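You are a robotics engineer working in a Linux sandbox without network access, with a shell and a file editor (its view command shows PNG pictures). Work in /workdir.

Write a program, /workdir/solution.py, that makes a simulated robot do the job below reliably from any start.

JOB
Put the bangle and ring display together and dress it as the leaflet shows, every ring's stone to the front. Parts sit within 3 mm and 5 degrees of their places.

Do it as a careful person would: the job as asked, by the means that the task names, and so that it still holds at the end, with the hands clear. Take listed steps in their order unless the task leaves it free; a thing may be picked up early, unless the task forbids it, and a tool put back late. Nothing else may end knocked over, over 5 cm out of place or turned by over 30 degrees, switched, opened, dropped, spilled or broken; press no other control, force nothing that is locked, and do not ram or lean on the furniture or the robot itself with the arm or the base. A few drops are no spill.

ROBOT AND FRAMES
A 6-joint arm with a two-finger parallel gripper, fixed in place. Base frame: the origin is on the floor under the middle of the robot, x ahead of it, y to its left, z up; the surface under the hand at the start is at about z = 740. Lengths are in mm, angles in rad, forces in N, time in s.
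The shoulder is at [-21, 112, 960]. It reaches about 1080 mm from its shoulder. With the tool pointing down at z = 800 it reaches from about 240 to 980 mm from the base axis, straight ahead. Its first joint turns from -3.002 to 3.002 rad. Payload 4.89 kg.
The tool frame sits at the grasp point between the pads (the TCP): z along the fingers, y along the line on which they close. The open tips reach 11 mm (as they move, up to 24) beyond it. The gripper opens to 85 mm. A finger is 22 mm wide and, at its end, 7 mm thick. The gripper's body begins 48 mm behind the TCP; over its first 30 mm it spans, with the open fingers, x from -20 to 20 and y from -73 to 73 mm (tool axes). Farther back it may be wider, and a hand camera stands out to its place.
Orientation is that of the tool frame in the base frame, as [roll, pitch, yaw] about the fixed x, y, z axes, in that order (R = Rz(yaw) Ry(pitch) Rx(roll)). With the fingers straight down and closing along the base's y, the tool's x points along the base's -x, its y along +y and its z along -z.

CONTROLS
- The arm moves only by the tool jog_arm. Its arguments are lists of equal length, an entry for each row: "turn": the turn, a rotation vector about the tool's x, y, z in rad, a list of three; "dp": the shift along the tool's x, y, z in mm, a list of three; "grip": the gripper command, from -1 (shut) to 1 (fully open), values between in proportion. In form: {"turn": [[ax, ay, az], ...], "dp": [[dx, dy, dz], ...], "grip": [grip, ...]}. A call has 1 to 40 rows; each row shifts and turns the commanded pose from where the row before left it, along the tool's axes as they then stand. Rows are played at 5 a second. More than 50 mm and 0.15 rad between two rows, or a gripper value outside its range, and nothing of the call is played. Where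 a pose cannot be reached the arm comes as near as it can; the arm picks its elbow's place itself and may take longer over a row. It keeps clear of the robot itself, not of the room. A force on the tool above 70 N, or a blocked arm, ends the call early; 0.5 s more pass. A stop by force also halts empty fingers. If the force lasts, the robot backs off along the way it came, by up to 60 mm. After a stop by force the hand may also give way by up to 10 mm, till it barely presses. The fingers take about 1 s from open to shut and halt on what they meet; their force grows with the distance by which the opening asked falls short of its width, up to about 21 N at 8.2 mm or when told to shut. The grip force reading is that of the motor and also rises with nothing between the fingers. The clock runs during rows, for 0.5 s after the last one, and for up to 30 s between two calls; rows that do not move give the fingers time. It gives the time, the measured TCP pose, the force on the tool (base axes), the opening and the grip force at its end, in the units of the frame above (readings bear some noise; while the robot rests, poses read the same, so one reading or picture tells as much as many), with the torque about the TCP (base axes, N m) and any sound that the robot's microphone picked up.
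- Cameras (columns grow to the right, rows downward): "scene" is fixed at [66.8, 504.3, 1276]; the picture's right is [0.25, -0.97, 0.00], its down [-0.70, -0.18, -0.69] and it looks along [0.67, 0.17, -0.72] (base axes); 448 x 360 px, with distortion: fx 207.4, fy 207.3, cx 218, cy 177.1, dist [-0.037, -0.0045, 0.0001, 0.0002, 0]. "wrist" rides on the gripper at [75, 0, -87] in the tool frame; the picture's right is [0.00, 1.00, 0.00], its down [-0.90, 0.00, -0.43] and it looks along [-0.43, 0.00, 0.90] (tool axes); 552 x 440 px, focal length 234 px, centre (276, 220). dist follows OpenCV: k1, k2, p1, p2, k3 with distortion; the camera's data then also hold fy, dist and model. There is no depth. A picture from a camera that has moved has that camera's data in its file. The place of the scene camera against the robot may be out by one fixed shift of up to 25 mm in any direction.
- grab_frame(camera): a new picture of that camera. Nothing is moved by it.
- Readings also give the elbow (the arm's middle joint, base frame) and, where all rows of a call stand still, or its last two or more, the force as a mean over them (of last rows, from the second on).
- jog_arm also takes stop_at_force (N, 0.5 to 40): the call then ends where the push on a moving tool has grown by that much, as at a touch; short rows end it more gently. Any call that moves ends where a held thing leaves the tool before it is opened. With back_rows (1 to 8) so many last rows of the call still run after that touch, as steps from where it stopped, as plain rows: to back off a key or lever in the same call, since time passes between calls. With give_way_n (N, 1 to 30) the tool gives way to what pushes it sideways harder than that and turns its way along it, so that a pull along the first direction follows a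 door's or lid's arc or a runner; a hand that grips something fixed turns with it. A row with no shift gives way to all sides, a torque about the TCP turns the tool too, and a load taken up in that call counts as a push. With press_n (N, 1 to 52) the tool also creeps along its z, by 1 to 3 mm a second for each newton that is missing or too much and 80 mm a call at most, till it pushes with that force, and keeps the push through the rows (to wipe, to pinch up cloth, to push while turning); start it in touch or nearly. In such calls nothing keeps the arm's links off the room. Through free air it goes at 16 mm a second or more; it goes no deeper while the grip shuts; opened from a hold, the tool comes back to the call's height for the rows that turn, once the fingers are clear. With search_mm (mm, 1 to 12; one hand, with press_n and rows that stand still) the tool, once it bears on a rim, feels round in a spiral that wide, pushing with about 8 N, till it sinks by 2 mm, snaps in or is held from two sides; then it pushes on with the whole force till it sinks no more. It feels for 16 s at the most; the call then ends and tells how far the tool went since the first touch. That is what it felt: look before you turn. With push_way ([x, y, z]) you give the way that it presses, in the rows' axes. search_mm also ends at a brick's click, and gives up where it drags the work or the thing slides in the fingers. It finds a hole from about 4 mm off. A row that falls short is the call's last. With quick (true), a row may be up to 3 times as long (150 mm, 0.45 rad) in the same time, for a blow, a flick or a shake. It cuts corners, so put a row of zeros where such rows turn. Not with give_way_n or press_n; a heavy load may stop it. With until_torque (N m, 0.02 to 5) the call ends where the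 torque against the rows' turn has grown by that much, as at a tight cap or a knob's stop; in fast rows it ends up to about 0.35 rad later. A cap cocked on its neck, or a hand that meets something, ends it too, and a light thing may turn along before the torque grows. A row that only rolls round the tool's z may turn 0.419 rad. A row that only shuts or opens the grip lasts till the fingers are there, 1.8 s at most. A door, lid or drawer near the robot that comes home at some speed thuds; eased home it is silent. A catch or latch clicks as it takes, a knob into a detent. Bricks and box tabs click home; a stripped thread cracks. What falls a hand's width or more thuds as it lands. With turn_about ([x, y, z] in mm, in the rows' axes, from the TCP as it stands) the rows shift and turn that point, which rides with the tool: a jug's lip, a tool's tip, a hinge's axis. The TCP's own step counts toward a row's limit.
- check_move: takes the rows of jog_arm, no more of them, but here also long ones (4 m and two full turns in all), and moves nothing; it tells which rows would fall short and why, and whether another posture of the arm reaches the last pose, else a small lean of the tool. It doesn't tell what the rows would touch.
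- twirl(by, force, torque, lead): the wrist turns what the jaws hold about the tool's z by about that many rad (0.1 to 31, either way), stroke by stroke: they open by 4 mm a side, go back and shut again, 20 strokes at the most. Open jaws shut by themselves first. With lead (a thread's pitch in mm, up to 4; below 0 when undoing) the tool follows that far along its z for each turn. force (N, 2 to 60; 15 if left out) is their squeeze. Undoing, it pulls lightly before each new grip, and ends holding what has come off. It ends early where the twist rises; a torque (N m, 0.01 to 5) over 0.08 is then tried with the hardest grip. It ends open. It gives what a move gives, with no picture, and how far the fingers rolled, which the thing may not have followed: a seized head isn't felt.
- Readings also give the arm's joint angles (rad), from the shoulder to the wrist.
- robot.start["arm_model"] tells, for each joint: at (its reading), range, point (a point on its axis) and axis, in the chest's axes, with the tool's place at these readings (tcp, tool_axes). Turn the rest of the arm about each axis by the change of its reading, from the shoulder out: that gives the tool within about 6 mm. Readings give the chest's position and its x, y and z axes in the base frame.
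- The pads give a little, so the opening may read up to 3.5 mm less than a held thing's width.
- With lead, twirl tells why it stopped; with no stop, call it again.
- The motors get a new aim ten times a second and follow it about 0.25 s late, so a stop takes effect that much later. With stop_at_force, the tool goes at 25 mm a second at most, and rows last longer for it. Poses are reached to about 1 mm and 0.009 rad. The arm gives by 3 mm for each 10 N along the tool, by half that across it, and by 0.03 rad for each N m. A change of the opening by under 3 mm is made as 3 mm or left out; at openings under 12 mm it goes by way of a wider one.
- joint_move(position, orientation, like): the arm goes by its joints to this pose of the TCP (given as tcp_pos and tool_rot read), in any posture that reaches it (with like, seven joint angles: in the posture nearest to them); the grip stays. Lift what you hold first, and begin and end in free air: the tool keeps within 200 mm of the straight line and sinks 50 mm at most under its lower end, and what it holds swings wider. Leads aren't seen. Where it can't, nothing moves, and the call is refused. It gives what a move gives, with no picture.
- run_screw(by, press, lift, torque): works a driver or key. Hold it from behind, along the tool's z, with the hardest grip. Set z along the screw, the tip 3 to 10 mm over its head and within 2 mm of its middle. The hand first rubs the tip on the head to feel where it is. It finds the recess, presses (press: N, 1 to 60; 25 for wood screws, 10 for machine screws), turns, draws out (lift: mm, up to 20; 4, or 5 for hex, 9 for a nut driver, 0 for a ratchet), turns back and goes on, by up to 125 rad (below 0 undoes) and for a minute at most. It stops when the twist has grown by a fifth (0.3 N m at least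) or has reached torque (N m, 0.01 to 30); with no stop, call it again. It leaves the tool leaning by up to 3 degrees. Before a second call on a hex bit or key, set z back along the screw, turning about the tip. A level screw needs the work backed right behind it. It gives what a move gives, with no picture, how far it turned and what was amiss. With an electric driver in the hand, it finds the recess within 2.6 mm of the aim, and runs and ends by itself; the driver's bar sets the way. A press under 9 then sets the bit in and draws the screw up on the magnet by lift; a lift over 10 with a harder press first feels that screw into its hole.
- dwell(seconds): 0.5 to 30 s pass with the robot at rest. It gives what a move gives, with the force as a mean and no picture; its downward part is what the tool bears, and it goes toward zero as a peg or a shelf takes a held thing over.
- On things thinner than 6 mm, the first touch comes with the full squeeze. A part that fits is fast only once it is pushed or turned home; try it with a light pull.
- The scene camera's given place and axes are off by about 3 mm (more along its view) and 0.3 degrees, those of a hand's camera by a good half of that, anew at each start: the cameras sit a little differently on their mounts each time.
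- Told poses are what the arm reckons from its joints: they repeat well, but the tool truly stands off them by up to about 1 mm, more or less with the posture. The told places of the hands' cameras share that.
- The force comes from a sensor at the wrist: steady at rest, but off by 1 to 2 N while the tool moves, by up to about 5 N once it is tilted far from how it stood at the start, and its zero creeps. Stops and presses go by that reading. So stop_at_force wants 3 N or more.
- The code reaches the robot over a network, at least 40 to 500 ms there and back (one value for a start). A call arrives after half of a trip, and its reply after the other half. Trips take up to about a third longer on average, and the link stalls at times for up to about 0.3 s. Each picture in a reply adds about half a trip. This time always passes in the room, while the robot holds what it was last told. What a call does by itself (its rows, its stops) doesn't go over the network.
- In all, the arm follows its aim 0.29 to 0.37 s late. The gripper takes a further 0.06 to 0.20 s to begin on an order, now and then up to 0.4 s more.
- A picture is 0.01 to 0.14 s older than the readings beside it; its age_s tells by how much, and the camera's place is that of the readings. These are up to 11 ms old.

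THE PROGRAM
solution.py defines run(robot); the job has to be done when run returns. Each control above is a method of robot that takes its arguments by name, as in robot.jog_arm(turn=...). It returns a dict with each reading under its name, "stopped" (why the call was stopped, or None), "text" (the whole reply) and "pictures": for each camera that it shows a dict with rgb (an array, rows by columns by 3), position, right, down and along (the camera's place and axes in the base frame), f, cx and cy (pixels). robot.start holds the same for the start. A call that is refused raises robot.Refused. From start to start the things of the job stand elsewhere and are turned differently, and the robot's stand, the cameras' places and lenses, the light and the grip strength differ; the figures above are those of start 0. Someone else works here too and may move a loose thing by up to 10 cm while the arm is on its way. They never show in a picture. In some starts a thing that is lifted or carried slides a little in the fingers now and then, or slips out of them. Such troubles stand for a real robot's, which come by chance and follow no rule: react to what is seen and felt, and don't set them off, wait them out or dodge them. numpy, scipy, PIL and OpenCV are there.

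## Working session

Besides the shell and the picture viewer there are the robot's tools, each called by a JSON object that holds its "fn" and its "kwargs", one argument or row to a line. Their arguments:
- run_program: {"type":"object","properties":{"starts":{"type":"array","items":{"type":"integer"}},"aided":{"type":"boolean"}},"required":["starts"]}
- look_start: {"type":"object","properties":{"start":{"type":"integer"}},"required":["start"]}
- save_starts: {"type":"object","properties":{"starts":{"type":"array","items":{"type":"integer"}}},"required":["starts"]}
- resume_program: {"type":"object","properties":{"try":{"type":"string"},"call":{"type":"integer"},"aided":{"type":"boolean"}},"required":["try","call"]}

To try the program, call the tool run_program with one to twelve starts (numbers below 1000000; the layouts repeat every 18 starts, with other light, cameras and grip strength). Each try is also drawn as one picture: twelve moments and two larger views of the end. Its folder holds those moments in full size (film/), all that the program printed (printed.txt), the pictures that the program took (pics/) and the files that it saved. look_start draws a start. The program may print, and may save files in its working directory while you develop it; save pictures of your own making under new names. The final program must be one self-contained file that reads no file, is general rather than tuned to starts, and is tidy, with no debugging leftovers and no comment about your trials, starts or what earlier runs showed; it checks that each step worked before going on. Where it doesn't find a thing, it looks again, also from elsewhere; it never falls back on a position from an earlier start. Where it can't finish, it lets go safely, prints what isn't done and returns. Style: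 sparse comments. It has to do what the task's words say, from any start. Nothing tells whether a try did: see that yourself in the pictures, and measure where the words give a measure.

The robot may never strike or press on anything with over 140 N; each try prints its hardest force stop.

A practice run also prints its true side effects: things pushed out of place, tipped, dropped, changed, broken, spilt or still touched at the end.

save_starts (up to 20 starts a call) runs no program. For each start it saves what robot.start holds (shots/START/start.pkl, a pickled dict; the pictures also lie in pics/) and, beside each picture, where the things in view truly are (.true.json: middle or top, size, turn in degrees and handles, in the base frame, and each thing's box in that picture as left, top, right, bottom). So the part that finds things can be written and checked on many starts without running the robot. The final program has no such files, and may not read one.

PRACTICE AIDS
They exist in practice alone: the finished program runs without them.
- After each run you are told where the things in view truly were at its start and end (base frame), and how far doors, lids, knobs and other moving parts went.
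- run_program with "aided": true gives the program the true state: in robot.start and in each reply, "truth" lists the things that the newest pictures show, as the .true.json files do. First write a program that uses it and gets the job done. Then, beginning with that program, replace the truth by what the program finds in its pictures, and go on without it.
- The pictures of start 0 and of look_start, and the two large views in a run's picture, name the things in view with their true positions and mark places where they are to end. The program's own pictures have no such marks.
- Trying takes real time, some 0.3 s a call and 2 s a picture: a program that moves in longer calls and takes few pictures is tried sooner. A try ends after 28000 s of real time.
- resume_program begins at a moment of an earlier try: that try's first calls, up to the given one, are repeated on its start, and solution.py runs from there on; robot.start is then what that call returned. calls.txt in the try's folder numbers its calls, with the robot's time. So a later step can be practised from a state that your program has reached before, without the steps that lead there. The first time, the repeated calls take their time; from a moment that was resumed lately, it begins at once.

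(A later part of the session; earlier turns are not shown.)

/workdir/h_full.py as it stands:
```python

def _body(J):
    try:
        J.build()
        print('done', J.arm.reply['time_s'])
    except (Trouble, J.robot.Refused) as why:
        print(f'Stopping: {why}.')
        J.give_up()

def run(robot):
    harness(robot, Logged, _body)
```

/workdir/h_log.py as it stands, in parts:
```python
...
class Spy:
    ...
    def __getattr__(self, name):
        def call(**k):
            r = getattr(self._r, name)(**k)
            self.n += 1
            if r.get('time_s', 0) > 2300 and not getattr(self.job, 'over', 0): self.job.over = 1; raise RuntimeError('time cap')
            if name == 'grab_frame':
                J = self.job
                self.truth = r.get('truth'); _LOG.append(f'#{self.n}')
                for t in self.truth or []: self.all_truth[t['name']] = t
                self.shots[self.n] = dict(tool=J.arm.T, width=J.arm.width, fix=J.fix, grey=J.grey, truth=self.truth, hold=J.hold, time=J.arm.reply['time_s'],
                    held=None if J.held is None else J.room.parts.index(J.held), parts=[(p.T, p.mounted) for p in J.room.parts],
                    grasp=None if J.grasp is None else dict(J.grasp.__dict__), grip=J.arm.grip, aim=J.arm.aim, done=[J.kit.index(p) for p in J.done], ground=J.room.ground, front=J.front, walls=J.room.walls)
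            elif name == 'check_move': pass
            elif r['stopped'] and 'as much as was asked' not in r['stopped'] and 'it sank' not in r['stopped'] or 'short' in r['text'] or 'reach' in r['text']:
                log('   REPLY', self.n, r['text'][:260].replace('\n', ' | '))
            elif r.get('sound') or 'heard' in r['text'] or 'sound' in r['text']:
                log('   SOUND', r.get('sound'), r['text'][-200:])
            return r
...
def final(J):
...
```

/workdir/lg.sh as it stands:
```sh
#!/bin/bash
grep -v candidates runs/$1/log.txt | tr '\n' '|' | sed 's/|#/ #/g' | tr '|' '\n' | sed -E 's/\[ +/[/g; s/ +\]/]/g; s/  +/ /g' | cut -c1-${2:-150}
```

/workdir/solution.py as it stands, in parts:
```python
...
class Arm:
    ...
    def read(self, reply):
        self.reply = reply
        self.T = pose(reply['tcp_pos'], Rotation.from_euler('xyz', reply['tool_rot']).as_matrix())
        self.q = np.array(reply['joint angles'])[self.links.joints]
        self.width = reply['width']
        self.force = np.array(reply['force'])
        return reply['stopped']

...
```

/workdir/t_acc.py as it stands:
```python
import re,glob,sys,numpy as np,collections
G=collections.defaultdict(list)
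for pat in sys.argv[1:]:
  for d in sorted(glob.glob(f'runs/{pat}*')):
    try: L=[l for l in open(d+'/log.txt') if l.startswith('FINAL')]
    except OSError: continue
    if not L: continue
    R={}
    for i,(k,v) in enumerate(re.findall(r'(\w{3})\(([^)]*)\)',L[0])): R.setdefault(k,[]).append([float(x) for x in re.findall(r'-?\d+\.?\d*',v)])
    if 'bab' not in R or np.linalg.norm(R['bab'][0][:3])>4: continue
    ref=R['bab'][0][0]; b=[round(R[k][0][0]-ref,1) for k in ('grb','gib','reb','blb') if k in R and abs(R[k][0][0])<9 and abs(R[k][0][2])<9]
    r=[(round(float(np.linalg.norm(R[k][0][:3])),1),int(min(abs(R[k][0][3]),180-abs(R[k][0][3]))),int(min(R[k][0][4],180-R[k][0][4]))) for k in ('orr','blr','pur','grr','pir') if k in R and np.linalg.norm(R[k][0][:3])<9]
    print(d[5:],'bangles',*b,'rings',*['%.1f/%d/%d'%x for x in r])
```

```bash
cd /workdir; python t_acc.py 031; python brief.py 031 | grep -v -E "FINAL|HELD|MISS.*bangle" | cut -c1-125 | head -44
```

```text
031_start22 bangles 1.3 0.2 -0.1 1.6 rings 0.6/0/0 0.9/2/0 0.3/0/0 0.5/2/0
031_start25 bangles -0.7 0.2 -0.3 -0.8 rings 1.4/0/0 0.8/1/1 1.2/0/1 1.1/1/1
031_start26 bangles -0.6 0.3 -0.2 2.1 rings 0.6/0/1 1.4/0/1 1.3/1/1 1.8/0/1
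031_start30 bangles 0.9 1.0 1.2 1.4 rings 0.6/0/0 0.9/0/1 0.4/0/1 0.9/1/0
== 031_start22 done 1169.2
  #56 align 0.44 [-0.65 -0.84 0.31] [-0.]
  #79 take bar -60.0 24 23.7
  #110 hold bar w 46.1 1 [0.59 0.86] [-1.95 -0.6 0.9 ] [0. 0.3 0. ]
  #463 MISS blue ring [-0.19 0.34 -0.27] 0.2 2.8
  #463 take purple ring 12.5 24 23.9
  #523 MISS green ring [-0.03 0.33 -0.05] 0.2 3.5
  #543 MISS pink ring [-0.14 -0.21 0.68] 0.4 2.6
  #555 MISS blue ring [0.13 -0.04 0.67] 0.4 4.1
  #559 MISS green ring [-0.08 -0.11 0.48] 0.3 3.6
  picks 25 {'stand': 2, 'search': 5}
== 031_start25 done 1276.7
  #101 TROUBLE gilt bangle there is no free way for the arm
  #122 TROUBLE gilt bangle there is no free way for the arm
  #247 TROUBLE green bangle there is no free way for the arm
  #343 TROUBLE short cone the short cone is not where it was
  #343 FIND short cone [-27. 652.48 740. ]
  #453 TROUBLE short cone the arm was stopped: stopped in row 13: the held thing left the tool; the commanded pose is now the
  #458 FIND short cone [97.8 750.04 989.46]
  #481 FIND short cone [-0.66 632.04 745.77]
  #596 MISS green ring [-0.17 0.1 -0.41] 0.2 2.7
  picks 27 {'stand': 0, 'search': 4}
== 031_start26 done 1155.3
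  #66 take bar -60.0 24 23.5
  #79 REPLY 82 time_s: 208.1 | tcp_pos: [403.1, 801.4, 778.1] | tool_rot: [-2.653, 0.002, 0.0] | force: [0.1, 1.6, 0.0] | mea
  #97 hold bar w 46.0 1 [0.33 0.95] [-0.96 0.34 3.63] [0. -1.11 0. ]
  #358 TROUBLE medium cone the arm was stopped: stopped in row 15: the held thing left the tool; the commanded pose is now th
  #363 FIND medium cone [334.61 550.75 995.82]
  picks 26 {'stand': 0, 'search': 5}
== 031_start30 done 1175.0
  #65 take bar -60.0 18 23.1
  #441 MISS blue ring [0.33 0.46 -0.06] 0.5 2.7
  #462 MISS purple ring [0.58 0.21 0.42] 0.6 4.3
  #507 MISS pink ring [0.08 -0.22 1.21] 0.6 3.2
  #540 MISS purple ring [0.35 0.14 -0.19] 0.4 4.3
  #544 MISS pink ring [0.11 -0.24 1.04] 0.5 3.9
  #558 MISS purple ring [0.39 0.16 -0.03] 0.4 3.1
  #560 MISS green ring [0.19 0.09 0.32] 0.3 2.7
  #562 MISS pink ring [0.18 -0.24 1.13] 0.6 4.2
  picks 23 {'stand': 0, 'search': 5}
```

```bash
cd /workdir && cat > build.sh <<'E'
#!/bin/bash
# final file: src without the log lines
cat src/*.py | grep -v -E '^\s*log\(' > final.py && python - <<'P'
import ast,re,collections
s=open('final.py').read(); t=ast.parse(s)
names=collections.Counter(re.findall(r'[A-Za-z_]\w*',s))
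defs=[n.name for n in ast.walk(t) if isinstance(n,(ast.FunctionDef,ast.ClassDef))]+[x.id for n in t.body if isinstance(n,ast.Assign) for a in n.targets for x in ast.walk(a) if isinstance(x,ast.Name)]
print('unused:',[d for d in defs if names[d]<2 and not d.startswith('__')])
for f in ast.walk(t):
    if isinstance(f,ast.FunctionDef):
        st={n.id for n in ast.walk(f) if isinstance(n,ast.Name) and isinstance(n.ctx,ast.Store)}|{a.arg for a in f.args.args}
        ld={n.id for n in ast.walk(f) if isinstance(n,ast.Name) and isinstance(n.ctx,ast.Load)}
        if st-ld-{'_','self'}: print(f.name,st-ld-{'_','self'})
print(len(s.split('\n')),'lines; longest',max(map(len,s.split('\n'))),'; over 130:',sum(len(l)>130 for l in s.split('\n')),'; log' ,len(re.findall(r'(?<![.\w])log\(',s)))
P
E
chmod +x build.sh; ./build.sh; grep -a "REPLY 82" runs/031_start26/log.txt | cut -c100-300; sed -i 's/> 2300 and/> globals().get("CAP", 2300) and/' h_log.py; (cat src/*.py h_log.py h_full.py h_drop.py; echo "SEED=5; KINDS=('post','bar','cone','ring','bangle'); LATEST=18; TIMES=1; STOP=None; CAP=4200") > solution.py && python -c "import ast;ast.parse(open('solution.py').read())" && tail -1 solution.py
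```

```text
unused: []
find_leaflet {'count'}
skin {'step'}
2380 lines; longest 131 ; over 130: 1 ; log 0
: [0.1, 1.6, 0.0] | mean force: [0.49, 1.53, 0.42] | torque: [-0.21, -0.01, 0.0] | width: 85.2 | grip_force: 0.0 | joint angles: [0.932, 0.991, 0.0, 1.241, 2.635, 1.286, -2.15] | elbow: [266.
SEED=5; KINDS=('post','bar','cone','ring','bangle'); LATEST=18; TIMES=1; STOP=None; CAP=4200
```

{"fn": "run_program", "kwargs": {
  "starts": [5,14],
  "aided": true
}}

```text
start 5: the program ran to its end; ended at 4135 s after 1731 calls; force stops 0; side effects: none; picture: runs/032_start5/film.png
truly, at the start (base frame, mm): display board middle [292.0, 414.0, 761.0], turned 56.0 degrees; square post middle [119.0, 717.0, 754.0], turned 65.0 degrees; bangle bar middle [471.0, 692.0, 763.0], turned 12.0 degrees; jade bangle middle [644.0, 455.0, 747.0], turned -60.0 degrees; gilt bangle middle [608.0, 277.0, 747.0], turned -132.0 degrees; carnelian bangle middle [728.0, 304.0, 747.0], turned -66.0 degrees; lapis bangle middle [562.0, 377.0, 747.0], turned -45.0 degrees; short ring cone middle [72.0, 477.0, 766.0], turned 166.0 degrees; orange enamel ring middle [494.0, 98.0, 744.0], turned -9.0 degrees; medium ring cone middle [115.0, 554.0, 774.0], turned 52.0 degrees; blue enamel ring middle [435.0, 261.0, 744.0], turned -46.0 degrees; tall ring cone middle [53.0, 681.0, 782.0], turned 45.0 degrees; purple enamel ring middle [482.0, 398.0, 744.0], turned 27.0 degrees; medium ring cone middle [246.0, 581.0, 774.0], turned 107.0 degrees; green enamel ring middle [499.0, 336.0, 744.0], turned -156.0 degrees; short ring cone middle [194.0, 527.0, 766.0], turned 20.0 degrees
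truly, at the end (base frame, mm): display board middle [292.0, 414.0, 761.0], turned 56.0 degrees; square post middle [251.0, 442.0, 830.0], turned 146.0 degrees; bangle bar middle [251.0, 442.0, 913.0], turned 56.0 degrees; jade bangle middle [197.0, 362.0, 903.0], turned 146.0 degrees; gilt bangle middle [291.0, 550.0, 777.0], turned -152.0 degrees; carnelian bangle middle [281.0, 486.0, 902.0], turned -34.0 degrees; lapis bangle middle [307.0, 524.0, 903.0], turned -35.0 degrees; short ring cone middle [395.0, 479.0, 796.0], turned -78.0 degrees; medium ring cone middle [364.0, 433.0, 804.0], turned -160.0 degrees; blue enamel ring middle [303.0, 338.0, 810.0], turned 55.0 degrees; tall ring cone middle [332.0, 387.0, 812.0], turned -65.0 degrees; purple enamel ring middle [335.0, 385.0, 817.0], turned -124.0 degrees; medium ring cone middle [300.0, 340.0, 804.0], turned -87.0 degrees; green enamel ring middle [367.0, 431.0, 810.0], turned -124.0 degrees; short ring cone middle [226.0, 553.0, 751.0], turned -60.0 degrees; pink enamel ring middle [398.0, 477.0, 804.0], turned 55.0 degrees
done 4134.5

start 14: the program ran to its end; ended at 4201 s after 1397 calls; force stops 0; side effects: blue bangle was dropped, not set down; red bangle was dropped, not set down; gold bangle was dropped, not set down; show post was dropped, not set down; picture: runs/032_start14/film.png
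truly, at the start (base frame, mm): display board middle [429.0, 465.0, 761.0], turned -116.0 degrees; square post middle [309.0, 729.0, 754.0], turned 38.0 degrees; bangle bar middle [408.0, 906.0, 763.0], turned -37.0 degrees; jade bangle middle [809.0, 484.0, 747.0], turned -65.0 degrees; gilt bangle middle [806.0, 292.0, 747.0], turned -55.0 degrees; carnelian bangle middle [875.0, 393.0, 747.0], turned -64.0 degrees; lapis bangle middle [653.0, 417.0, 747.0], turned -43.0 degrees; short ring cone middle [657.0, 676.0, 766.0], turned -76.0 degrees; orange enamel ring middle [637.0, 194.0, 744.0], turned 6.0 degrees; medium ring cone middle [302.0, 621.0, 774.0], turned -117.0 degrees; blue enamel ring middle [507.0, 285.0, 744.0], turned -93.0 degrees; tall ring cone middle [264.0, 544.0, 782.0], turned 153.0 degrees; purple enamel ring middle [690.0, 490.0, 744.0], turned -107.0 degrees; medium ring cone middle [172.0, 613.0, 774.0], turned 68.0 degrees; green enamel ring middle [642.0, 306.0, 744.0], turned -68.0 degrees; short ring cone middle [508.0, 713.0, 766.0], turned 58.0 degrees
truly, at the end (base frame, mm): display board middle [429.0, 470.0, 761.0], turned -118.0 degrees; square post middle [473.0, 447.0, 830.0], turned -117.0 degrees; bangle bar middle [473.0, 447.0, 913.0], turned 63.0 degrees; jade bangle middle [517.0, 535.0, 903.0], turned 153.0 degrees; gilt bangle middle [497.0, 495.0, 902.0], turned -26.0 degrees; carnelian bangle middle [454.0, 407.0, 903.0], turned -29.0 degrees; lapis bangle middle [447.0, 394.0, 903.0], turned 150.0 degrees; short ring cone middle [435.0, 478.0, 781.0], turned 118.0 degrees; orange enamel ring middle [435.0, 593.0, 804.0], turned -117.0 degrees; medium ring cone middle [412.0, 542.0, 804.0], turned -138.0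 degrees; blue enamel ring middle [410.0, 544.0, 810.0], turned 63.0 degrees; tall ring cone middle [387.0, 492.0, 812.0], turned 53.0 degrees; purple enamel ring middle [688.0, 443.0, 744.0], turned -127.0 degrees; medium ring cone middle [361.0, 443.0, 804.0], turned 146.0 degrees; green enamel ring middle [633.0, 297.0, 744.0], turned -77.0 degrees; short ring cone middle [438.0, 591.0, 796.0], turned 108.0 degrees
", line 2521, in follow
    return plain(poses, **options)
  File "solution.py", line 455, in follow
    stopped = self.read(self.robot.jog_arm(**self.rows(chunk), **options))
                        ~~~~~~~~~~~~~~~~~~^^^^^^^^^^^^^^^^^^^^^^^^^^^^^^^
  File "solution.py", line 2427, in call
    if r.get('time_s', 0) > globals().get("CAP", 2300) and not getattr(self.job, 'over', 0): self.job.over = 1; raise RuntimeError('time cap')
                                                                                                                ^^^^^^^^^^^^^^^^^^^^^^^^^^^^^^
RuntimeError: time cap
```

```bash
cd /workdir; for s in 5 14; do grep -a -E "^(DROP|FAILED|TROUBLE|FOUND| shove)" runs/032_start$s/log.txt | grep -v "left the tool" | awk '/^DROP/{if(n>3||bad)printf "%s",buf; buf="";n=0;bad=0} /^FAILED/{bad=1} {n++; if(n<8||/^FAILED/) buf=buf substr($0,1,105) "\n"} END{if(n>3||bad)printf "%s",buf}' | sed -E 's/\.0//g; s/ +/ /g; s/est .*//' ; echo ==; done | cut -c1-90 | head -70
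```

```text
DROP gilt bangle 17 36 [ 330. 489. 1021.] call 150
FOUND gilt bangle dt 16 true ([291, 550, 777], 0) 
TROUBLE gilt bangle no grasp suits the gilt bangle
FOUND gilt bangle dt 24 true ([291, 550, 777], 0) 
TROUBLE gilt bangle no grasp suits the gilt bangle
 shove gilt bangle 154.42696814389583 [ 92.59 198.94 -13.94 -12.56] [-3.62 79.92 0. ]
FOUND gilt bangle dt 22 true ([291, 550, 777], 0) 
FAILED the gilt bangle could not be put in its place call 281
DROP short cone 8 32 [ 196. 521. 1030.] call 551
FOUND short cone dt 37 true ([231, 548, 756], 88) 
 shove short cone 28.462924413557076 [133.52 40.33 -19.65 -3.5 ] [-559 581 0. ]
FOUND short cone dt 285 true ([72, 477, 766], 0) 
TROUBLE short cone the short cone was not found
FOUND gilt bangle dt 16 true ([291, 550, 777], 0) 
FOUND short cone dt 236 true ([72, 477, 766], 0) 
FAILED the short cone could not be put in its place call 1116
DROP medium cone 10 33 [ 271. 546. 1029.] call 1128
FOUND medium cone dt 33 true ([145, 577, 750], 103) 
FOUND medium cone dt 11 true ([209, 654, 750], 103) 
FOUND medium cone dt 12 true ([212, 663, 774], 0) 
FOUND medium cone dt 12 true ([235, 722, 750], 103) 
FOUND medium cone dt 12 true ([201, 630, 750], 103) 
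FOUND medium cone dt 13 true ([182, 663, 774], 0) 
DROP medium cone 8 40 [ 115. 550. 1028.] call 1359
FOUND medium cone dt 34 true ([97, 497, 750], 103) 
FOUND medium cone dt 11 true ([74, 646, 750], 103) 
FOUND medium cone dt 13 true ([152, 603, 774], 0) 
DROP pink ring 15 25 [440. 394. 873.] call 1657
FOUND pink ring dt 26 true None 
TROUBLE pink ring no grasp suits the pink ring
FOUND pink ring dt 32 true None 
TROUBLE pink ring no grasp suits the pink ring
 shove pink ring 24.674811191148727 [ -0.81 136.93 -32.16 10.54] [79.99 -1.14 0. ]
FOUND pink ring dt 12 true None 
==
DROP short cone 16 25 [447. 614. 863.] call 468
FOUND short cone dt 13 true ([464, 659, 751], 109) 
FOUND short cone dt 38 true ([216, 698, 751], 109) 
 shove short cone 34.18746973056644 [ 22.54 3543 -08 0.1 ] [73.89 30.67 0. ]
FOUND short cone dt 13 true ([220, 705, 751], 109) 
FOUND short cone dt 14 true ([193, 712, 766], 0) 
DROP medium cone 7 36 [320. 609. 857.] call 579
FOUND medium cone dt 13 true ([358, 651, 750], 103) 
FOUND medium cone dt 13 true ([299, 627, 750], 103) 
FOUND medium cone dt 14 true ([284, 652, 774], 0) 
DROP tall cone 17 41 [323. 525. 840.] call 668
FOUND tall cone dt 36 true ([320, 481, 750], 100) 
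 shove tall cone 34.14099159959526 [169.82 208.4 -0.61 0.63] [-78.74 14.14 0. ]
FOUND tall cone dt 15 true ([301, 480, 750], 100) 
FOUND tall cone dt 14 true ([286, 590, 782], 0) 
DROP medium cone 17 41 [271. 556. 885.] call 756
FOUND medium cone dt 13 true ([307, 538, 750], 103) 
FOUND medium cone dt 13 true ([289, 548, 750], 103) 
FOUND medium cone dt 14 true ([256, 591, 774], 0) 
DROP short cone 16 32 [ 439. 523. 1010.] call 848
FOUND short cone dt 46 true ([432, 491, 781], 109) 
 shove short cone 55.726865925996485 [406.88 285.74 -33.82 -2.8 ] [54.68 58.39 0. ]
FOUND short cone dt 43 true ([432, 491, 781], 109) 
 shove short cone 77.15227155422834 [ 72.61 317.85 -28.95 -20.58] [23.91 76.34 0. ]
FOUND short cone dt 43 true ([431, 489, 781], 109) 
 shove short cone 78.9240244159509 [ 73.15 1551 -3.72 -25.26] [23.19 76.57 0. ]
FAILED the short cone could not be put in its place call 1220
DROP purple ring 11 25 [ 580. 512. 1043.] call 1336
FOUND purple ring dt 23 true ([688, 443, 744], 180) 
TROUBLE purple ring no grasp suits the purple ring
TROUBLE purple ring no grasp suits the purple ring
TROUBLE purple ring no grasp suits the purple ring
TROUBLE purple ring no grasp suits the purple ring
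TROUBLE purple ring no grasp suits the purple ring
==
```

```bash
cd /workdir && ls && wc -l src/*.py
```

```text
bar_e.npy
base.py
brief.py
build.sh
devlib.py
drops.py
e1.py
e10.py
e11.py
e12.py
e13.py
e14.py
e15.py
e16.py
e2.py
e3.py
e4.py
e5.py
e6.py
e7.py
e8.py
e9.py
ed.py
final.py
h_aided.py
h_drop.py
h_full.py
h_log.py
h_rings.py
h_s2.py
h_survey.py
held.py
leaf.pkl
lg.sh
mkresume.py
mont.py
pics
rect.py
runs
shots
solution.py
src
src_old1
src_old2
src_old3
src_old4
src_old5
src_old6
src_old7
start0
t_acc.py
t_al.py
t_al2.py
t_bang.py
t_bar.py
t_board.py
t_cal.py
t_cal2.py
t_cal3.py
t_cal4.py
t_col.py
t_cone.py
t_dim.py
t_edge.py
t_find.py
t_find2.py
t_fit.py
t_hand.py
t_hold.py
t_kin.py
t_leaf.py
t_map.py
t_mort.py
t_plan.py
t_ring.py
t_ring2.py
t_roll.py
t_round.py
t_round2.py
t_rs.py
t_search.py
t_show.py
t_slips.py
t_surv.py
t_tilt.py
t_tmp.py
t_v1.py
t_wall.py
util.py
v
walls.pkl
x_seat.py
   220 src/a_geom.py
   128 src/b_parts.py
   306 src/c_arm.py
   323 src/d_vision.py
   191 src/e_find.py
   220 src/f_plan.py
   423 src/g_eyes.py
   330 src/h_hands.py
   253 src/i_job.py
    10 src/j_run.py
  2404 total
```

```bash
cd /workdir && ./lg.sh 032_start14 170 | grep -n -i -E "bangle|FAILED|drop|purple" | head -120
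```

```text
12: sight purple ring 0.82 [4.33 1.24 0.] [0. 0. 2.23] #41
34:DROP post 15 34 [447. 625. 962.] call 66
66:DROP bar 10 15 [449. 801. 820.] call 112
91:pick gilt bangle 23.2 tilt 45 47 #151
92: sight gilt bangle 0.85 [0.9 -0.53 0.] [0. 0. 0.] #153
93: sight gilt bangle 0.7 [0.02 -0.03 0.] [0. 0. -0.]
96: hold gilt bangle w 75.6 0 [0.73 0.74 0.71] [0.87 -0.33 0.75] [0. 0. 0.]
97: HELD gilt bangle [1.53 0.29 2.29] [1.69 0.13 2.56] 0
104:DROP gilt bangle 9 34 [691. 278. 941.] call 162
105:TROUBLE gilt bangle the arm was stopped: the held thing left the tool #166
107:FIND gilt bangle [669.87 277.69 955.52] #168 #170 #172
108: sight gilt bangle 0.81 [-0.12 0.08 0.] [0. 0. 0.]
109:FOUND gilt bangle dt 13 true ([692.0, 189.0, 747.0], 0) est (([690., 190., 748.]), 0, False) call 172
110:pick gilt bangle 23.0 tilt 45 47 #175
111: sight gilt bangle 0.77 [1.95 -0.07 0.] [0. 0. -0.] #177
112: sight gilt bangle 0.7 [-0.39 0.1 0.] [0. 0. -0.]
115: hold gilt bangle w 75.6 0 [0.68 0.68 0.67] [-0.28 0.66 -0.24] [-0. -0. 0.]
116: HELD gilt bangle [0.33 -0.39 -0.12] [0.18 -0.06 -0.21] 0 #186
117: hold gilt bangle w 75.6 0 [0.7 0.7 0.69] [0.05 0.58 0.04] [0. -0. -0.]
118: HELD gilt bangle [-0.06 -0.51 0.9] [-0.2 -0.18 0.81] 90
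123: sight gilt bangle 0.8 [1.22 2.91 -0.04] [-0.12 0.06 0.31]
124: MISS gilt bangle [160.85 -0.19 -0.04] 160.8 0.3
125: TRUE gilt bangle [165.95 0.32 -3.5] 87.2 93
126:pick gilt bangle 23.6 tilt 45 15 #198
127: sight gilt bangle 0.49 [-3.92 -7.33 -0.35] [3.03 -1.42 -4.96]
128:pick gilt bangle 23.9 tilt 30 15 #202
129: sight gilt bangle 0.59 [-0.2 1.14 -0.39] [-0.2 0.01 1.94] #204
130: sight gilt bangle 0.66 [0.21 0.82 -1.07] [0.14 -0.2 2.64]
133: hold gilt bangle w 76.3 0 [0.75 0.05 0.2] [0.6 0.57 0.51] [0. 0. 0.]
134: HELD gilt bangle [-1.54 -0.41 2.85] [-1.62 -0.12 3.18] 93 #213
135: hold gilt bangle w 76.3 0 [0.83 0.07 0.21] [0.43 0.49 0.37] [-0. -0. 0.]
136: HELD gilt bangle [-0.87 -1. 2.14] [-0.95 -0.71 2.47] 89
141: sight gilt bangle 0.81 [1.34 3.23 -0.] [0.1 -0.05 0.99]
142: MISS gilt bangle [-3.49 -0.23 -0.] 3.5 1.0
143: TRUE gilt bangle [-0.85 1.8 0.5] 91.2 90 #223
146: sight gilt bangle 0.76 [-0.03 -0.28 0.36] [-0.32 0.15 -0.35]
147: MISS gilt bangle [-3.23 -0.13 0.36] 3.2 0.7
148: TRUE gilt bangle [-1.41 1.6 0.5] 91.2 90
149:pick gilt bangle 11.8 tilt 15 15 #226
150: sight gilt bangle 0.83 [-0.91 -2.92 -0.02] [0.06 -0.03 -0.11] #228
151: sight gilt bangle 0.85 [0.45 -0.06 -0.02] [-0.03 0.01 -0.18]
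154: hold gilt bangle w 76.0 0 [0.83 0.06 0.25] [0.83 -0.36 0.71] [-0. -0. -0.]
155: HELD gilt bangle [1.54 0.25 0.55] [2.11 0.07 0.81] 90
159: sight gilt bangle 0.68 [-0.55 -1.53 0.04] [-1.77 0.89 -0.22]
160: MISS gilt bangle [1.61 0.18 0.04] 1.6 2.0
161: TRUE gilt bangle [2.17 1.13 -0.5] 91.2 90 #244
164: sight gilt bangle 0.78 [0.51 0.93 0.3] [1.54 -0.73 0.47]
165: MISS gilt bangle [0.55 0.23 0.34] 0.7 0.4
166: TRUE gilt bangle [2.17 1.13 -0.5] 91.2 90
167:pick red bangle 23.3 tilt 45 47 #247
168: sight red bangle 0.78 [2.16 -1.84 0.] [0. 0. 0.] #249
169: sight red bangle 0.7 [-0.23 -0.32 0.] [0. 0. 0.]
172: hold red bangle w 76.3 0 [0.59 0.52 0.61] [0.46 -1.39 0.4] [-0. -0. 0.]
173: HELD red bangle [1.46 0.84 1.07] [1.46 0.14 1.2] 0
180:DROP red bangle 7 33 [780. 345. 937.] call 258
181:TROUBLE red bangle the arm was stopped: the held thing left the tool #262
183:FIND red bangle [754.32 335.92 957.95] #264 #266 #268
184: sight red bangle 0.75 [-1.75 1.89 0.] [0. 0. 0.]
185:FOUND red bangle dt 13 true ([794.0, 330.0, 747.0], 0) est (([792., 332., 748.]), 0, False) call 268
186:pick red bangle 23.7 tilt 45 47 #271
187: sight red bangle 0.84 [-0.23 -0.5 0.] [0. 0. -0.] #273
188: sight red bangle 0.75 [-0. 0. 0.] [0. 0. -0.]
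191: hold red bangle w 74.7 0 [0.66 0.59 0.65] [0.43 1.69 0.37] [-0. 0. -0.]
192: HELD red bangle [1.71 -0.39 1.32] [2.02 0.46 1.77] 0 #281
193: hold red bangle w 74.1 0 [0.54 0.51 0.54] [-0.24 0.02 -0.2] [-0. -0. 0.]
194: HELD red bangle [-0.72 -1.44 3.32] [-0.41 -0.59 3.76] 94
199: sight red bangle 0.74 [1.86 4.14 0.] [-0.1 0.05 0.56]
200: MISS red bangle [51.47 -0.16 0.] 51.5 0.6
201: TRUE red bangle [53.38 1.57 -0.5] 91.2 90
202:pick red bangle 11.8 tilt 15 15 #293
203: sight red bangle 0.87 [-0.49 -0.84 0.01] [0.17 -0.08 -0.23] #295
204: sight red bangle 0.89 [0.04 -0.36 -0.19] [-0.16 0.08 0.1]
207: hold red bangle w 74.4 0 [0.55 0.05 0.13] [0.24 1.27 0.21] [-0. -0. -0.]
208: HELD red bangle [0.15 -0.49 -0.1] [0.19 0.14 0.48] 90
212: sight red bangle 0.77 [-0.12 0.17 -0.02] [0.1 -0.05 0.21]
213: MISS red bangle [-0.09 -0.18 -0.02] 0.2 0.2
214: TRUE red bangle [1.05 1.42 -0.5] 90.2 90
215:pick green bangle 23.4 tilt 45 47 #311
216: sight green bangle 0.67 [1.65 -1.05 0.] [0. 0. -0.] #313
217: sight green bangle 0.63 [0.08 -0.06 0.] [0. 0. -0.]
220: hold green bangle w 76.3 0 [0.59 0.51 0.59] [0.68 0.01 0.58] [0. 0. 0.]
221: HELD green bangle [0.15 0.42 -0.23] [0.06 0.43 0.21] 0
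222:DROP green bangle 3 31 [787. 443. 868.] call 322
223:TROUBLE green bangle the arm was stopped: the held thing left the tool #326
225:FIND green bangle [770.01 425.65 898.23] #328 #330 #332
226: sight green bangle 0.64 [-3.07 0.28 0.] [0. 0. -0.]
227:FOUND green bangle dt 13 true ([799.0, 456.0, 747.0], 0) est (([796., 456., 748.]), 0, False) call 332
228:pick green bangle 22.8 tilt 45 47 #335
229: sight green bangle 0.65 [1.66 -1.72 0.] [0. 0. -0.] #337
230: sight green bangle 0.61 [0.07 -0.2 0.] [0. 0. -0.]
233: hold green bangle w 76.3 0 [0.59 0.6 0.58] [0.59 -0.65 0.51] [0. -0. -0.]
234: HELD green bangle [0.03 0.51 -0.21] [-0.06 0.18 0.38] 0 #346
235: hold green bangle w 76.3 0 [0.53 0.53 0.44] [-1.12 1. -0.95] [-0. 0. -0.]
236: HELD green bangle [0.08 0.15 1.16] [-0.01 -0.18 1.76] 90
241: sight green bangle 0.73 [1.61 2.81 0.13] [-0.12 0.06 0.15]
242: MISS green bangle [203.77 0.2 0.13] 203.8 0.2
243: TRUE green bangle [209.89 -0.44 -3.5] -86.7 92
244:pick green bangle 23.6 tilt 45 15 #358
245: sight green bangle 0.47 [-4.09 -7.56 -0.35] [2.63 -1.22 -4.98]
246:pick green bangle 23.9 tilt 45 15 #362
247: sight green bangle 0.51 [-0.44 0.79 -1.02] [0.1 -0.12 1.06] #364
248: sight green bangle 0.69 [-0.58 1.06 -1.38] [-0.02 -0.09 2.23]
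251: hold green bangle w 76.9 0 [0.67 0.04 0.13] [0.56 0.39 0.47] [-0. 0. -0.]
252: HELD green bangle [-1.44 -0.25 1.65] [-1.26 -0.06 2.26] 92 #374
253: hold green bangle w 76.9 0 [0.73 0.12 0.13] [0.61 0.15 0.52] [0. -0. 0.]
254: HELD green bangle [-1.32 -0.23 1.89] [-1.14 -0.03 2.5] 91
259: sight green bangle 0.77 [0.42 0.89 0.11] [-0.31 0.15 1.44]
260: MISS green bangle [-0.98 -0.01 0.11] 1.0 1.5
261: TRUE green bangle [1.04 0.12 -1.5] -103.7 88
262:pick blue bangle 23.6 tilt 45 47 #385
263: sight blue bangle 0.77 [4.07 0.18 0.] [0. 0. -0.] #387
264: sight blue bangle 0.69 [-0.02 0.06 0.] [0. 0. -0.]
267: hold blue bangle w 76.9 0 [0.53 0.53 0.58] [0.11 -0.33 0.09] [-0. -0. -0.]
268: HELD blue bangle [0.28 0.03 0.43] [0.14 -0.13 0.45] 0
275:DROP blue bangle 8 27 [604. 340. 948.] call 396
276:TROUBLE blue bangle the arm was stopped: the held thing left the tool #400
278:FIND blue bangle [580.81 329.31 965.07] #402 #404 #406
279: sight blue bangle 0.39 [-0.15 0.85 0.] [0. 0. 0.] #408
280: sight blue bangle 0.15 [-4.89 -1.85 0.] [0. 0. -4.56]
282: examine blue bangle 0.53 0.42 [634.15 331.38 749.99] [0.08 -0.06 1.] []
```

```bash
cd /workdir && ./lg.sh 032_start14 170 | sed -n 282,700p | grep -v -E "^ sight|^ hold|^ HELD" | cut -c1-150 | head -150
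```

```text
 examine blue bangle 0.53 0.42 [634.15 331.38 749.99] [0.08 -0.06 1.] []
FOUND blue bangle dt 31 true ([636.0, 331.0, 753.0], 8) est (([634., 331., 750.]), 6, False) call 414
pick blue bangle 23.0 tilt 40 47 #417
 at [0.24 0.03 -0.85] [-1.5 1.2 0.3]
 shut 75.3 41.4 [-1.6 0.6 0.4] #425
 align 0.65 [-1.49 -1.65 3.97] [-0.13]
 hung False [-0.26 -0.56 -0.7] [-0.7 0.7 -0.9] #434
 released 0.01 0.8 #437
 align 0.8 [-1.18 -2.77 -0.99] [-0.08]
 MISS blue bangle [14.99 0.24 0.11] 15.0 4.1
 TRUE blue bangle [18.11 -0.45 0.5] -93.7 89
pick blue bangle 11.8 tilt 15 15 #440
 at [-0.03 0.28 0.27] [0.3 1.2 -0.6]
 shut 74.1 40.5 [0.2 1.3 -0.2] #447
 hung False [-0.4 -0.76 -1.14] [0.5 0.4 -0.2] #453
 released 0.04 0.88 #455
 align 0.83 [-0.97 -2.55 -0.57] [-0.26]
 MISS blue bangle [0.78 -0.37 -0.01] 0.9 0.7
 TRUE blue bangle [4.25 0.51 -0.5] -89.7 90
pick short cone 23.6 tilt 28 28 #459
 at [-0.21 -0.32 0.27] [-2.1 0.7 -0.3]
 shut 30.1 41.8 [-2.3 1. 0.] #466
DROP short cone 16 25 [447. 614. 863.] call 468
TROUBLE short cone the arm was stopped: the held thing left the tool #472
 released 0.02 0.0
FIND short cone [437.26 593.63 841.03] #474 #476 #478
FOUND short cone dt 13 true ([464.0, 659.0, 751.0], 109) est (([464., 658., 751.]), 109, False) call 478
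pick short cone 17.8 tilt 15 15 #481
 at [0.47 -0.06 -0.2] [-0.2 0.9 0.3]
 shut 30.4 42.0 [-1.2 0.7 -0.4] #488
 released 0.11 0.87
FIND short cone [233.4 678.19 759.98] #497 #499 #501
 patches [(0.41, ([216., 696., 740.])), (0.2, ([233., 681., 740.]))] #505 #507 #510
 examine short cone 0.72 0.42 [233.42 681.5 751.22] [0.77 0.55 -0.32] []
FOUND short cone dt 38 true ([216.0, 698.0, 751.0], 109) est (([215., 698., 743.]), 108, False) call 510
 shove short cone 34.18746973056644 [22.54 354.03 -0.08 0.1] [73.89 30.67 0.]
FIND short cone [233.42 681.5 751.22] #519 #521 #523
FOUND short cone dt 13 true ([220.0, 705.0, 751.0], 109) est (([221., 705., 751.]), 109, False) call 523
pick short cone 6.5 tilt 49 38 #526
 at [-0.25 0.37 -0.28] [-0.4 0.8 -2.]
 shut 31.6 41.5 [-0.1 1.1 -1.9] #533
 released 0.0 0.6
FIND short cone [197.04 716.06 745.77] #542 #544 #546
FOUND short cone dt 14 true ([193.0, 712.0, 766.0], 0) est (([190., 711., 766.]), 0, False) call 546
pick short cone 23.9 tilt 28 28 #549
 at [-0.02 0.7 -0.19] [-0.7 2. -0.4]
 shut 31.3 42.0 [-0.4 1.9 -0.2] #556
 align 0.9 [-3.5 -3.22 -1.33] [0.01]
 push 6 [0.23 -0.15 0.83] [0.1 2.1 0.3]
 push 15 [-0.1 -0.1 0.73] [0.1 1.6 1.2] #565
 released 0.01 0.84 #567
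 align 0.89 [2.88 -0.26 -0.69] [-0.03]
 MISS short cone [0.14 -0.43 0.67] 0.3 0.8
 TRUE short cone [-0.45 1.66 0.] -134.7 0
pick medium cone 23.0 tilt 28 28 #570
 at [-0.75 0.01 -0.02] [-1.2 0.5 -0.4]
 shut 30.7 42.7 [-1.7 0.6 0.3] #577
DROP medium cone 7 36 [320. 609. 857.] call 579
TROUBLE medium cone the arm was stopped: the held thing left the tool #583
 released 0.03 0.02
FIND medium cone [325.06 606.61 822.77] #585 #587 #589
FOUND medium cone dt 13 true ([358.0, 651.0, 750.0], 103) est (([355., 650., 751.]), 104, False) call 589
pick medium cone 19.2 tilt 14 20 #592
 at [0.03 0.66 -0.81] [-0.1 0.8 -0.3]
 shut 31.6 41.5 [-0.9 0.4 1.5] #599
 released 0.0 0.91
FIND medium cone [329.24 625.32 758.83] #608 #610 #612
FOUND medium cone dt 13 true ([299.0, 627.0, 750.0], 103) est (([300., 628., 751.]), 104, False) call 612
pick medium cone 19.0 tilt 44 38 #615
 at [-0.22 0.87 0.66] [0.1 1.8 -0.9]
 shut 31.3 42.1 [-0.4 1.5 -1.6] #622
 released 0.0 0.57
FIND medium cone [287.86 655.78 745.77] #631 #633 #635
FOUND medium cone dt 14 true ([284.0, 652.0, 774.0], 0) est (([281., 651., 774.]), 0, False) call 635
pick medium cone 23.5 tilt 28 28 #638
 at [0.12 -0.08 0.33] [-0.8 1.1 0.]
 shut 30.4 41.5 [-0.5 1.6 0.9] #645
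 align 0.85 [-0.51 -0.24 -1.57] [-0.06]
 push 6 [0.35 0.52 0.67] [0.6 1.5 0.2]
 push 15 [0. 0. 0.67] [0.5 1.2 1.] #654
 released 0.0 0.78 #656
 align 0.89 [3.06 -0.28 -1.23] [0.05]
 MISS medium cone [-0.17 -1.01 0.73] 0.8 0.3
 TRUE medium cone [-0.67 1.45 0.] -24.7 0
pick tall cone 23.1 tilt 28 28 #659
 at [-0.07 -0.17 -0.22] [-1.4 0.2 -0.1]
 shut 30.7 41.8 [-1.8 0.2 0.4] #666
DROP tall cone 17 41 [323. 525. 840.] call 668
TROUBLE tall cone the arm was stopped: the held thing left the tool #672
 released 0.0 -0.0
FIND tall cone [327.75 530.32 813.01] #674 #676 #678
 examine tall cone 0.74 0.6 [319.67 521.35 749.47] [0.89 0.43 -0.14] []
FOUND tall cone dt 36 true ([320.0, 481.0, 750.0], 100) est (([319., 480., 744.]), 98, False) call 684
 shove tall cone 34.14099159959526 [169.82 208.4 -0.61 0.63] [-78.74 14.14 0.]
FIND tall cone [319.67 521.35 749.47] #693 #695 #697
FOUND tall cone dt 15 true ([301.0, 480.0, 750.0], 100) est (([299., 482., 751.]), 100, False) call 697
pick tall cone 8.3 tilt 40 38 #701
 at [-0.76 -0.51 0.47] [-1.9 1.4 1.]
 shut 31.3 41.9 [-1.6 1.2 1.5] #708
 released 0.0 0.61
FIND tall cone [286.15 596.25 745.77] #717 #719 #721
FOUND tall cone dt 14 true ([286.0, 590.0, 782.0], 0) est (([286., 589., 782.]), 0, False) call 721
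pick tall cone 22.7 tilt 28 28 #724
 at [-0.26 0.62 0.47] [-1.8 1. 1.3]
 shut 31.3 41.8 [-1.7 1.1 1.] #731
 align 0.97 [-0.58 -1.18 -1.7] [-0.11]
 push 6 [-0.27 -0.12 10.69] [0.3 0.7 0.9]
 search stopped in row 2: it sank and bears again, or is held from two sides; the commanded pose is now the measured one [0.03 -1.22 -0.21] [-0.6 2.1 
 push 15 [-0.1 0.2 -0.41] [0.9 1.8 0.] #742
 released 0.01 0.76 #744
 align 0.92 [2.96 0.01 -0.88] [0.12]
 MISS tall cone [0.26 -0.48 0.47] 0.3 0.1
 TRUE tall cone [-0.8 2.59 0.] 171.3 0
pick medium cone 23.1 tilt 28 28 #747
 at [-0.34 -0.22 0.09] [-1.2 -0.3 0.6]
 shut 30.1 42.5 [-1.3 -0.3 0.6] #754
 SOUND None]
elbow: [143.9, 122.9, 1358.0]
joints allow a turn about the tool's z of: [4.014, -1.92]
chest position: [0.1, -0.1, 960.0]
chest axes: [[1.0, 0.0, 0.0], [0.0, 1.0, 0.0], [0.0, 0.0, 1.0]]
heard: thud
DROP medium cone 17 41 [271. 556. 885.] call 756
TROUBLE medium cone the arm was stopped: the held thing left the tool #760
 released 0.0 -0.0
FIND medium cone [280.7 552.97 857.81] #762 #764 #766
FOUND medium cone dt 13 true ([307.0, 538.0, 750.0], 103) est (([306., 539., 751.]), 104, False) call 766
pick medium cone 19.7 tilt 20 20 #769
 at [0.08 -0.05 -0.28] [-1.7 0.5 -0.2]
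 shut 30.4 42.3 [-1.8 0.3 0.3] #776
 released 0.0 0.9
FIND medium cone [286.42 578.4 758.83] #785 #787 #789
FOUND medium cone dt 13 true ([289.0, 548.0, 750.0], 103) est (([288., 550., 751.]), 104, False) call 789
pick medium cone 19.2 tilt 44 38 #792
 at [0.28 -0.38 -0.26] [-2.6 0.9 0.9]
 shut 31.3 41.7 [-2.4 0.5 1.3] #799
 released 0.0 0.65
FIND medium cone [256.72 596.82 745.77] #808 #810 #812
FOUND medium cone dt 14 true ([256.0, 591.0, 774.0], 0) est (([257., 590., 774.]), 0, False) call 812
pick medium cone 22.8 tilt 28 28 #815
 at [-0.23 -0.35 0.26] [-1. 1.4 1.]
 shut 30.1 42.2 [-1.7 2. 1.3] #822
 align 0.89 [-0.07 -1.21 -1.68] [0.03]
 push 6 [0.29 0.13 11.79] [0.4 0.9 0.3]
 search stopped in row 2: it sank and bears again, or is held from two sides; the commanded pose is now the measured one [0.69 1.03 0.59] [0.1 0.3 2.3
 push 15 [0. -0.1 0.59] [-0.6 0.4 1.7] #833
 released 0.03 0.8 #835
 align 0.94 [3.1 0.63 -0.72] [-0.01]
 MISS medium cone [0.01 -0.94 0.62] 0.7 0.3
 TRUE medium cone [-2.07 1.67 0.] -97.7 0
```

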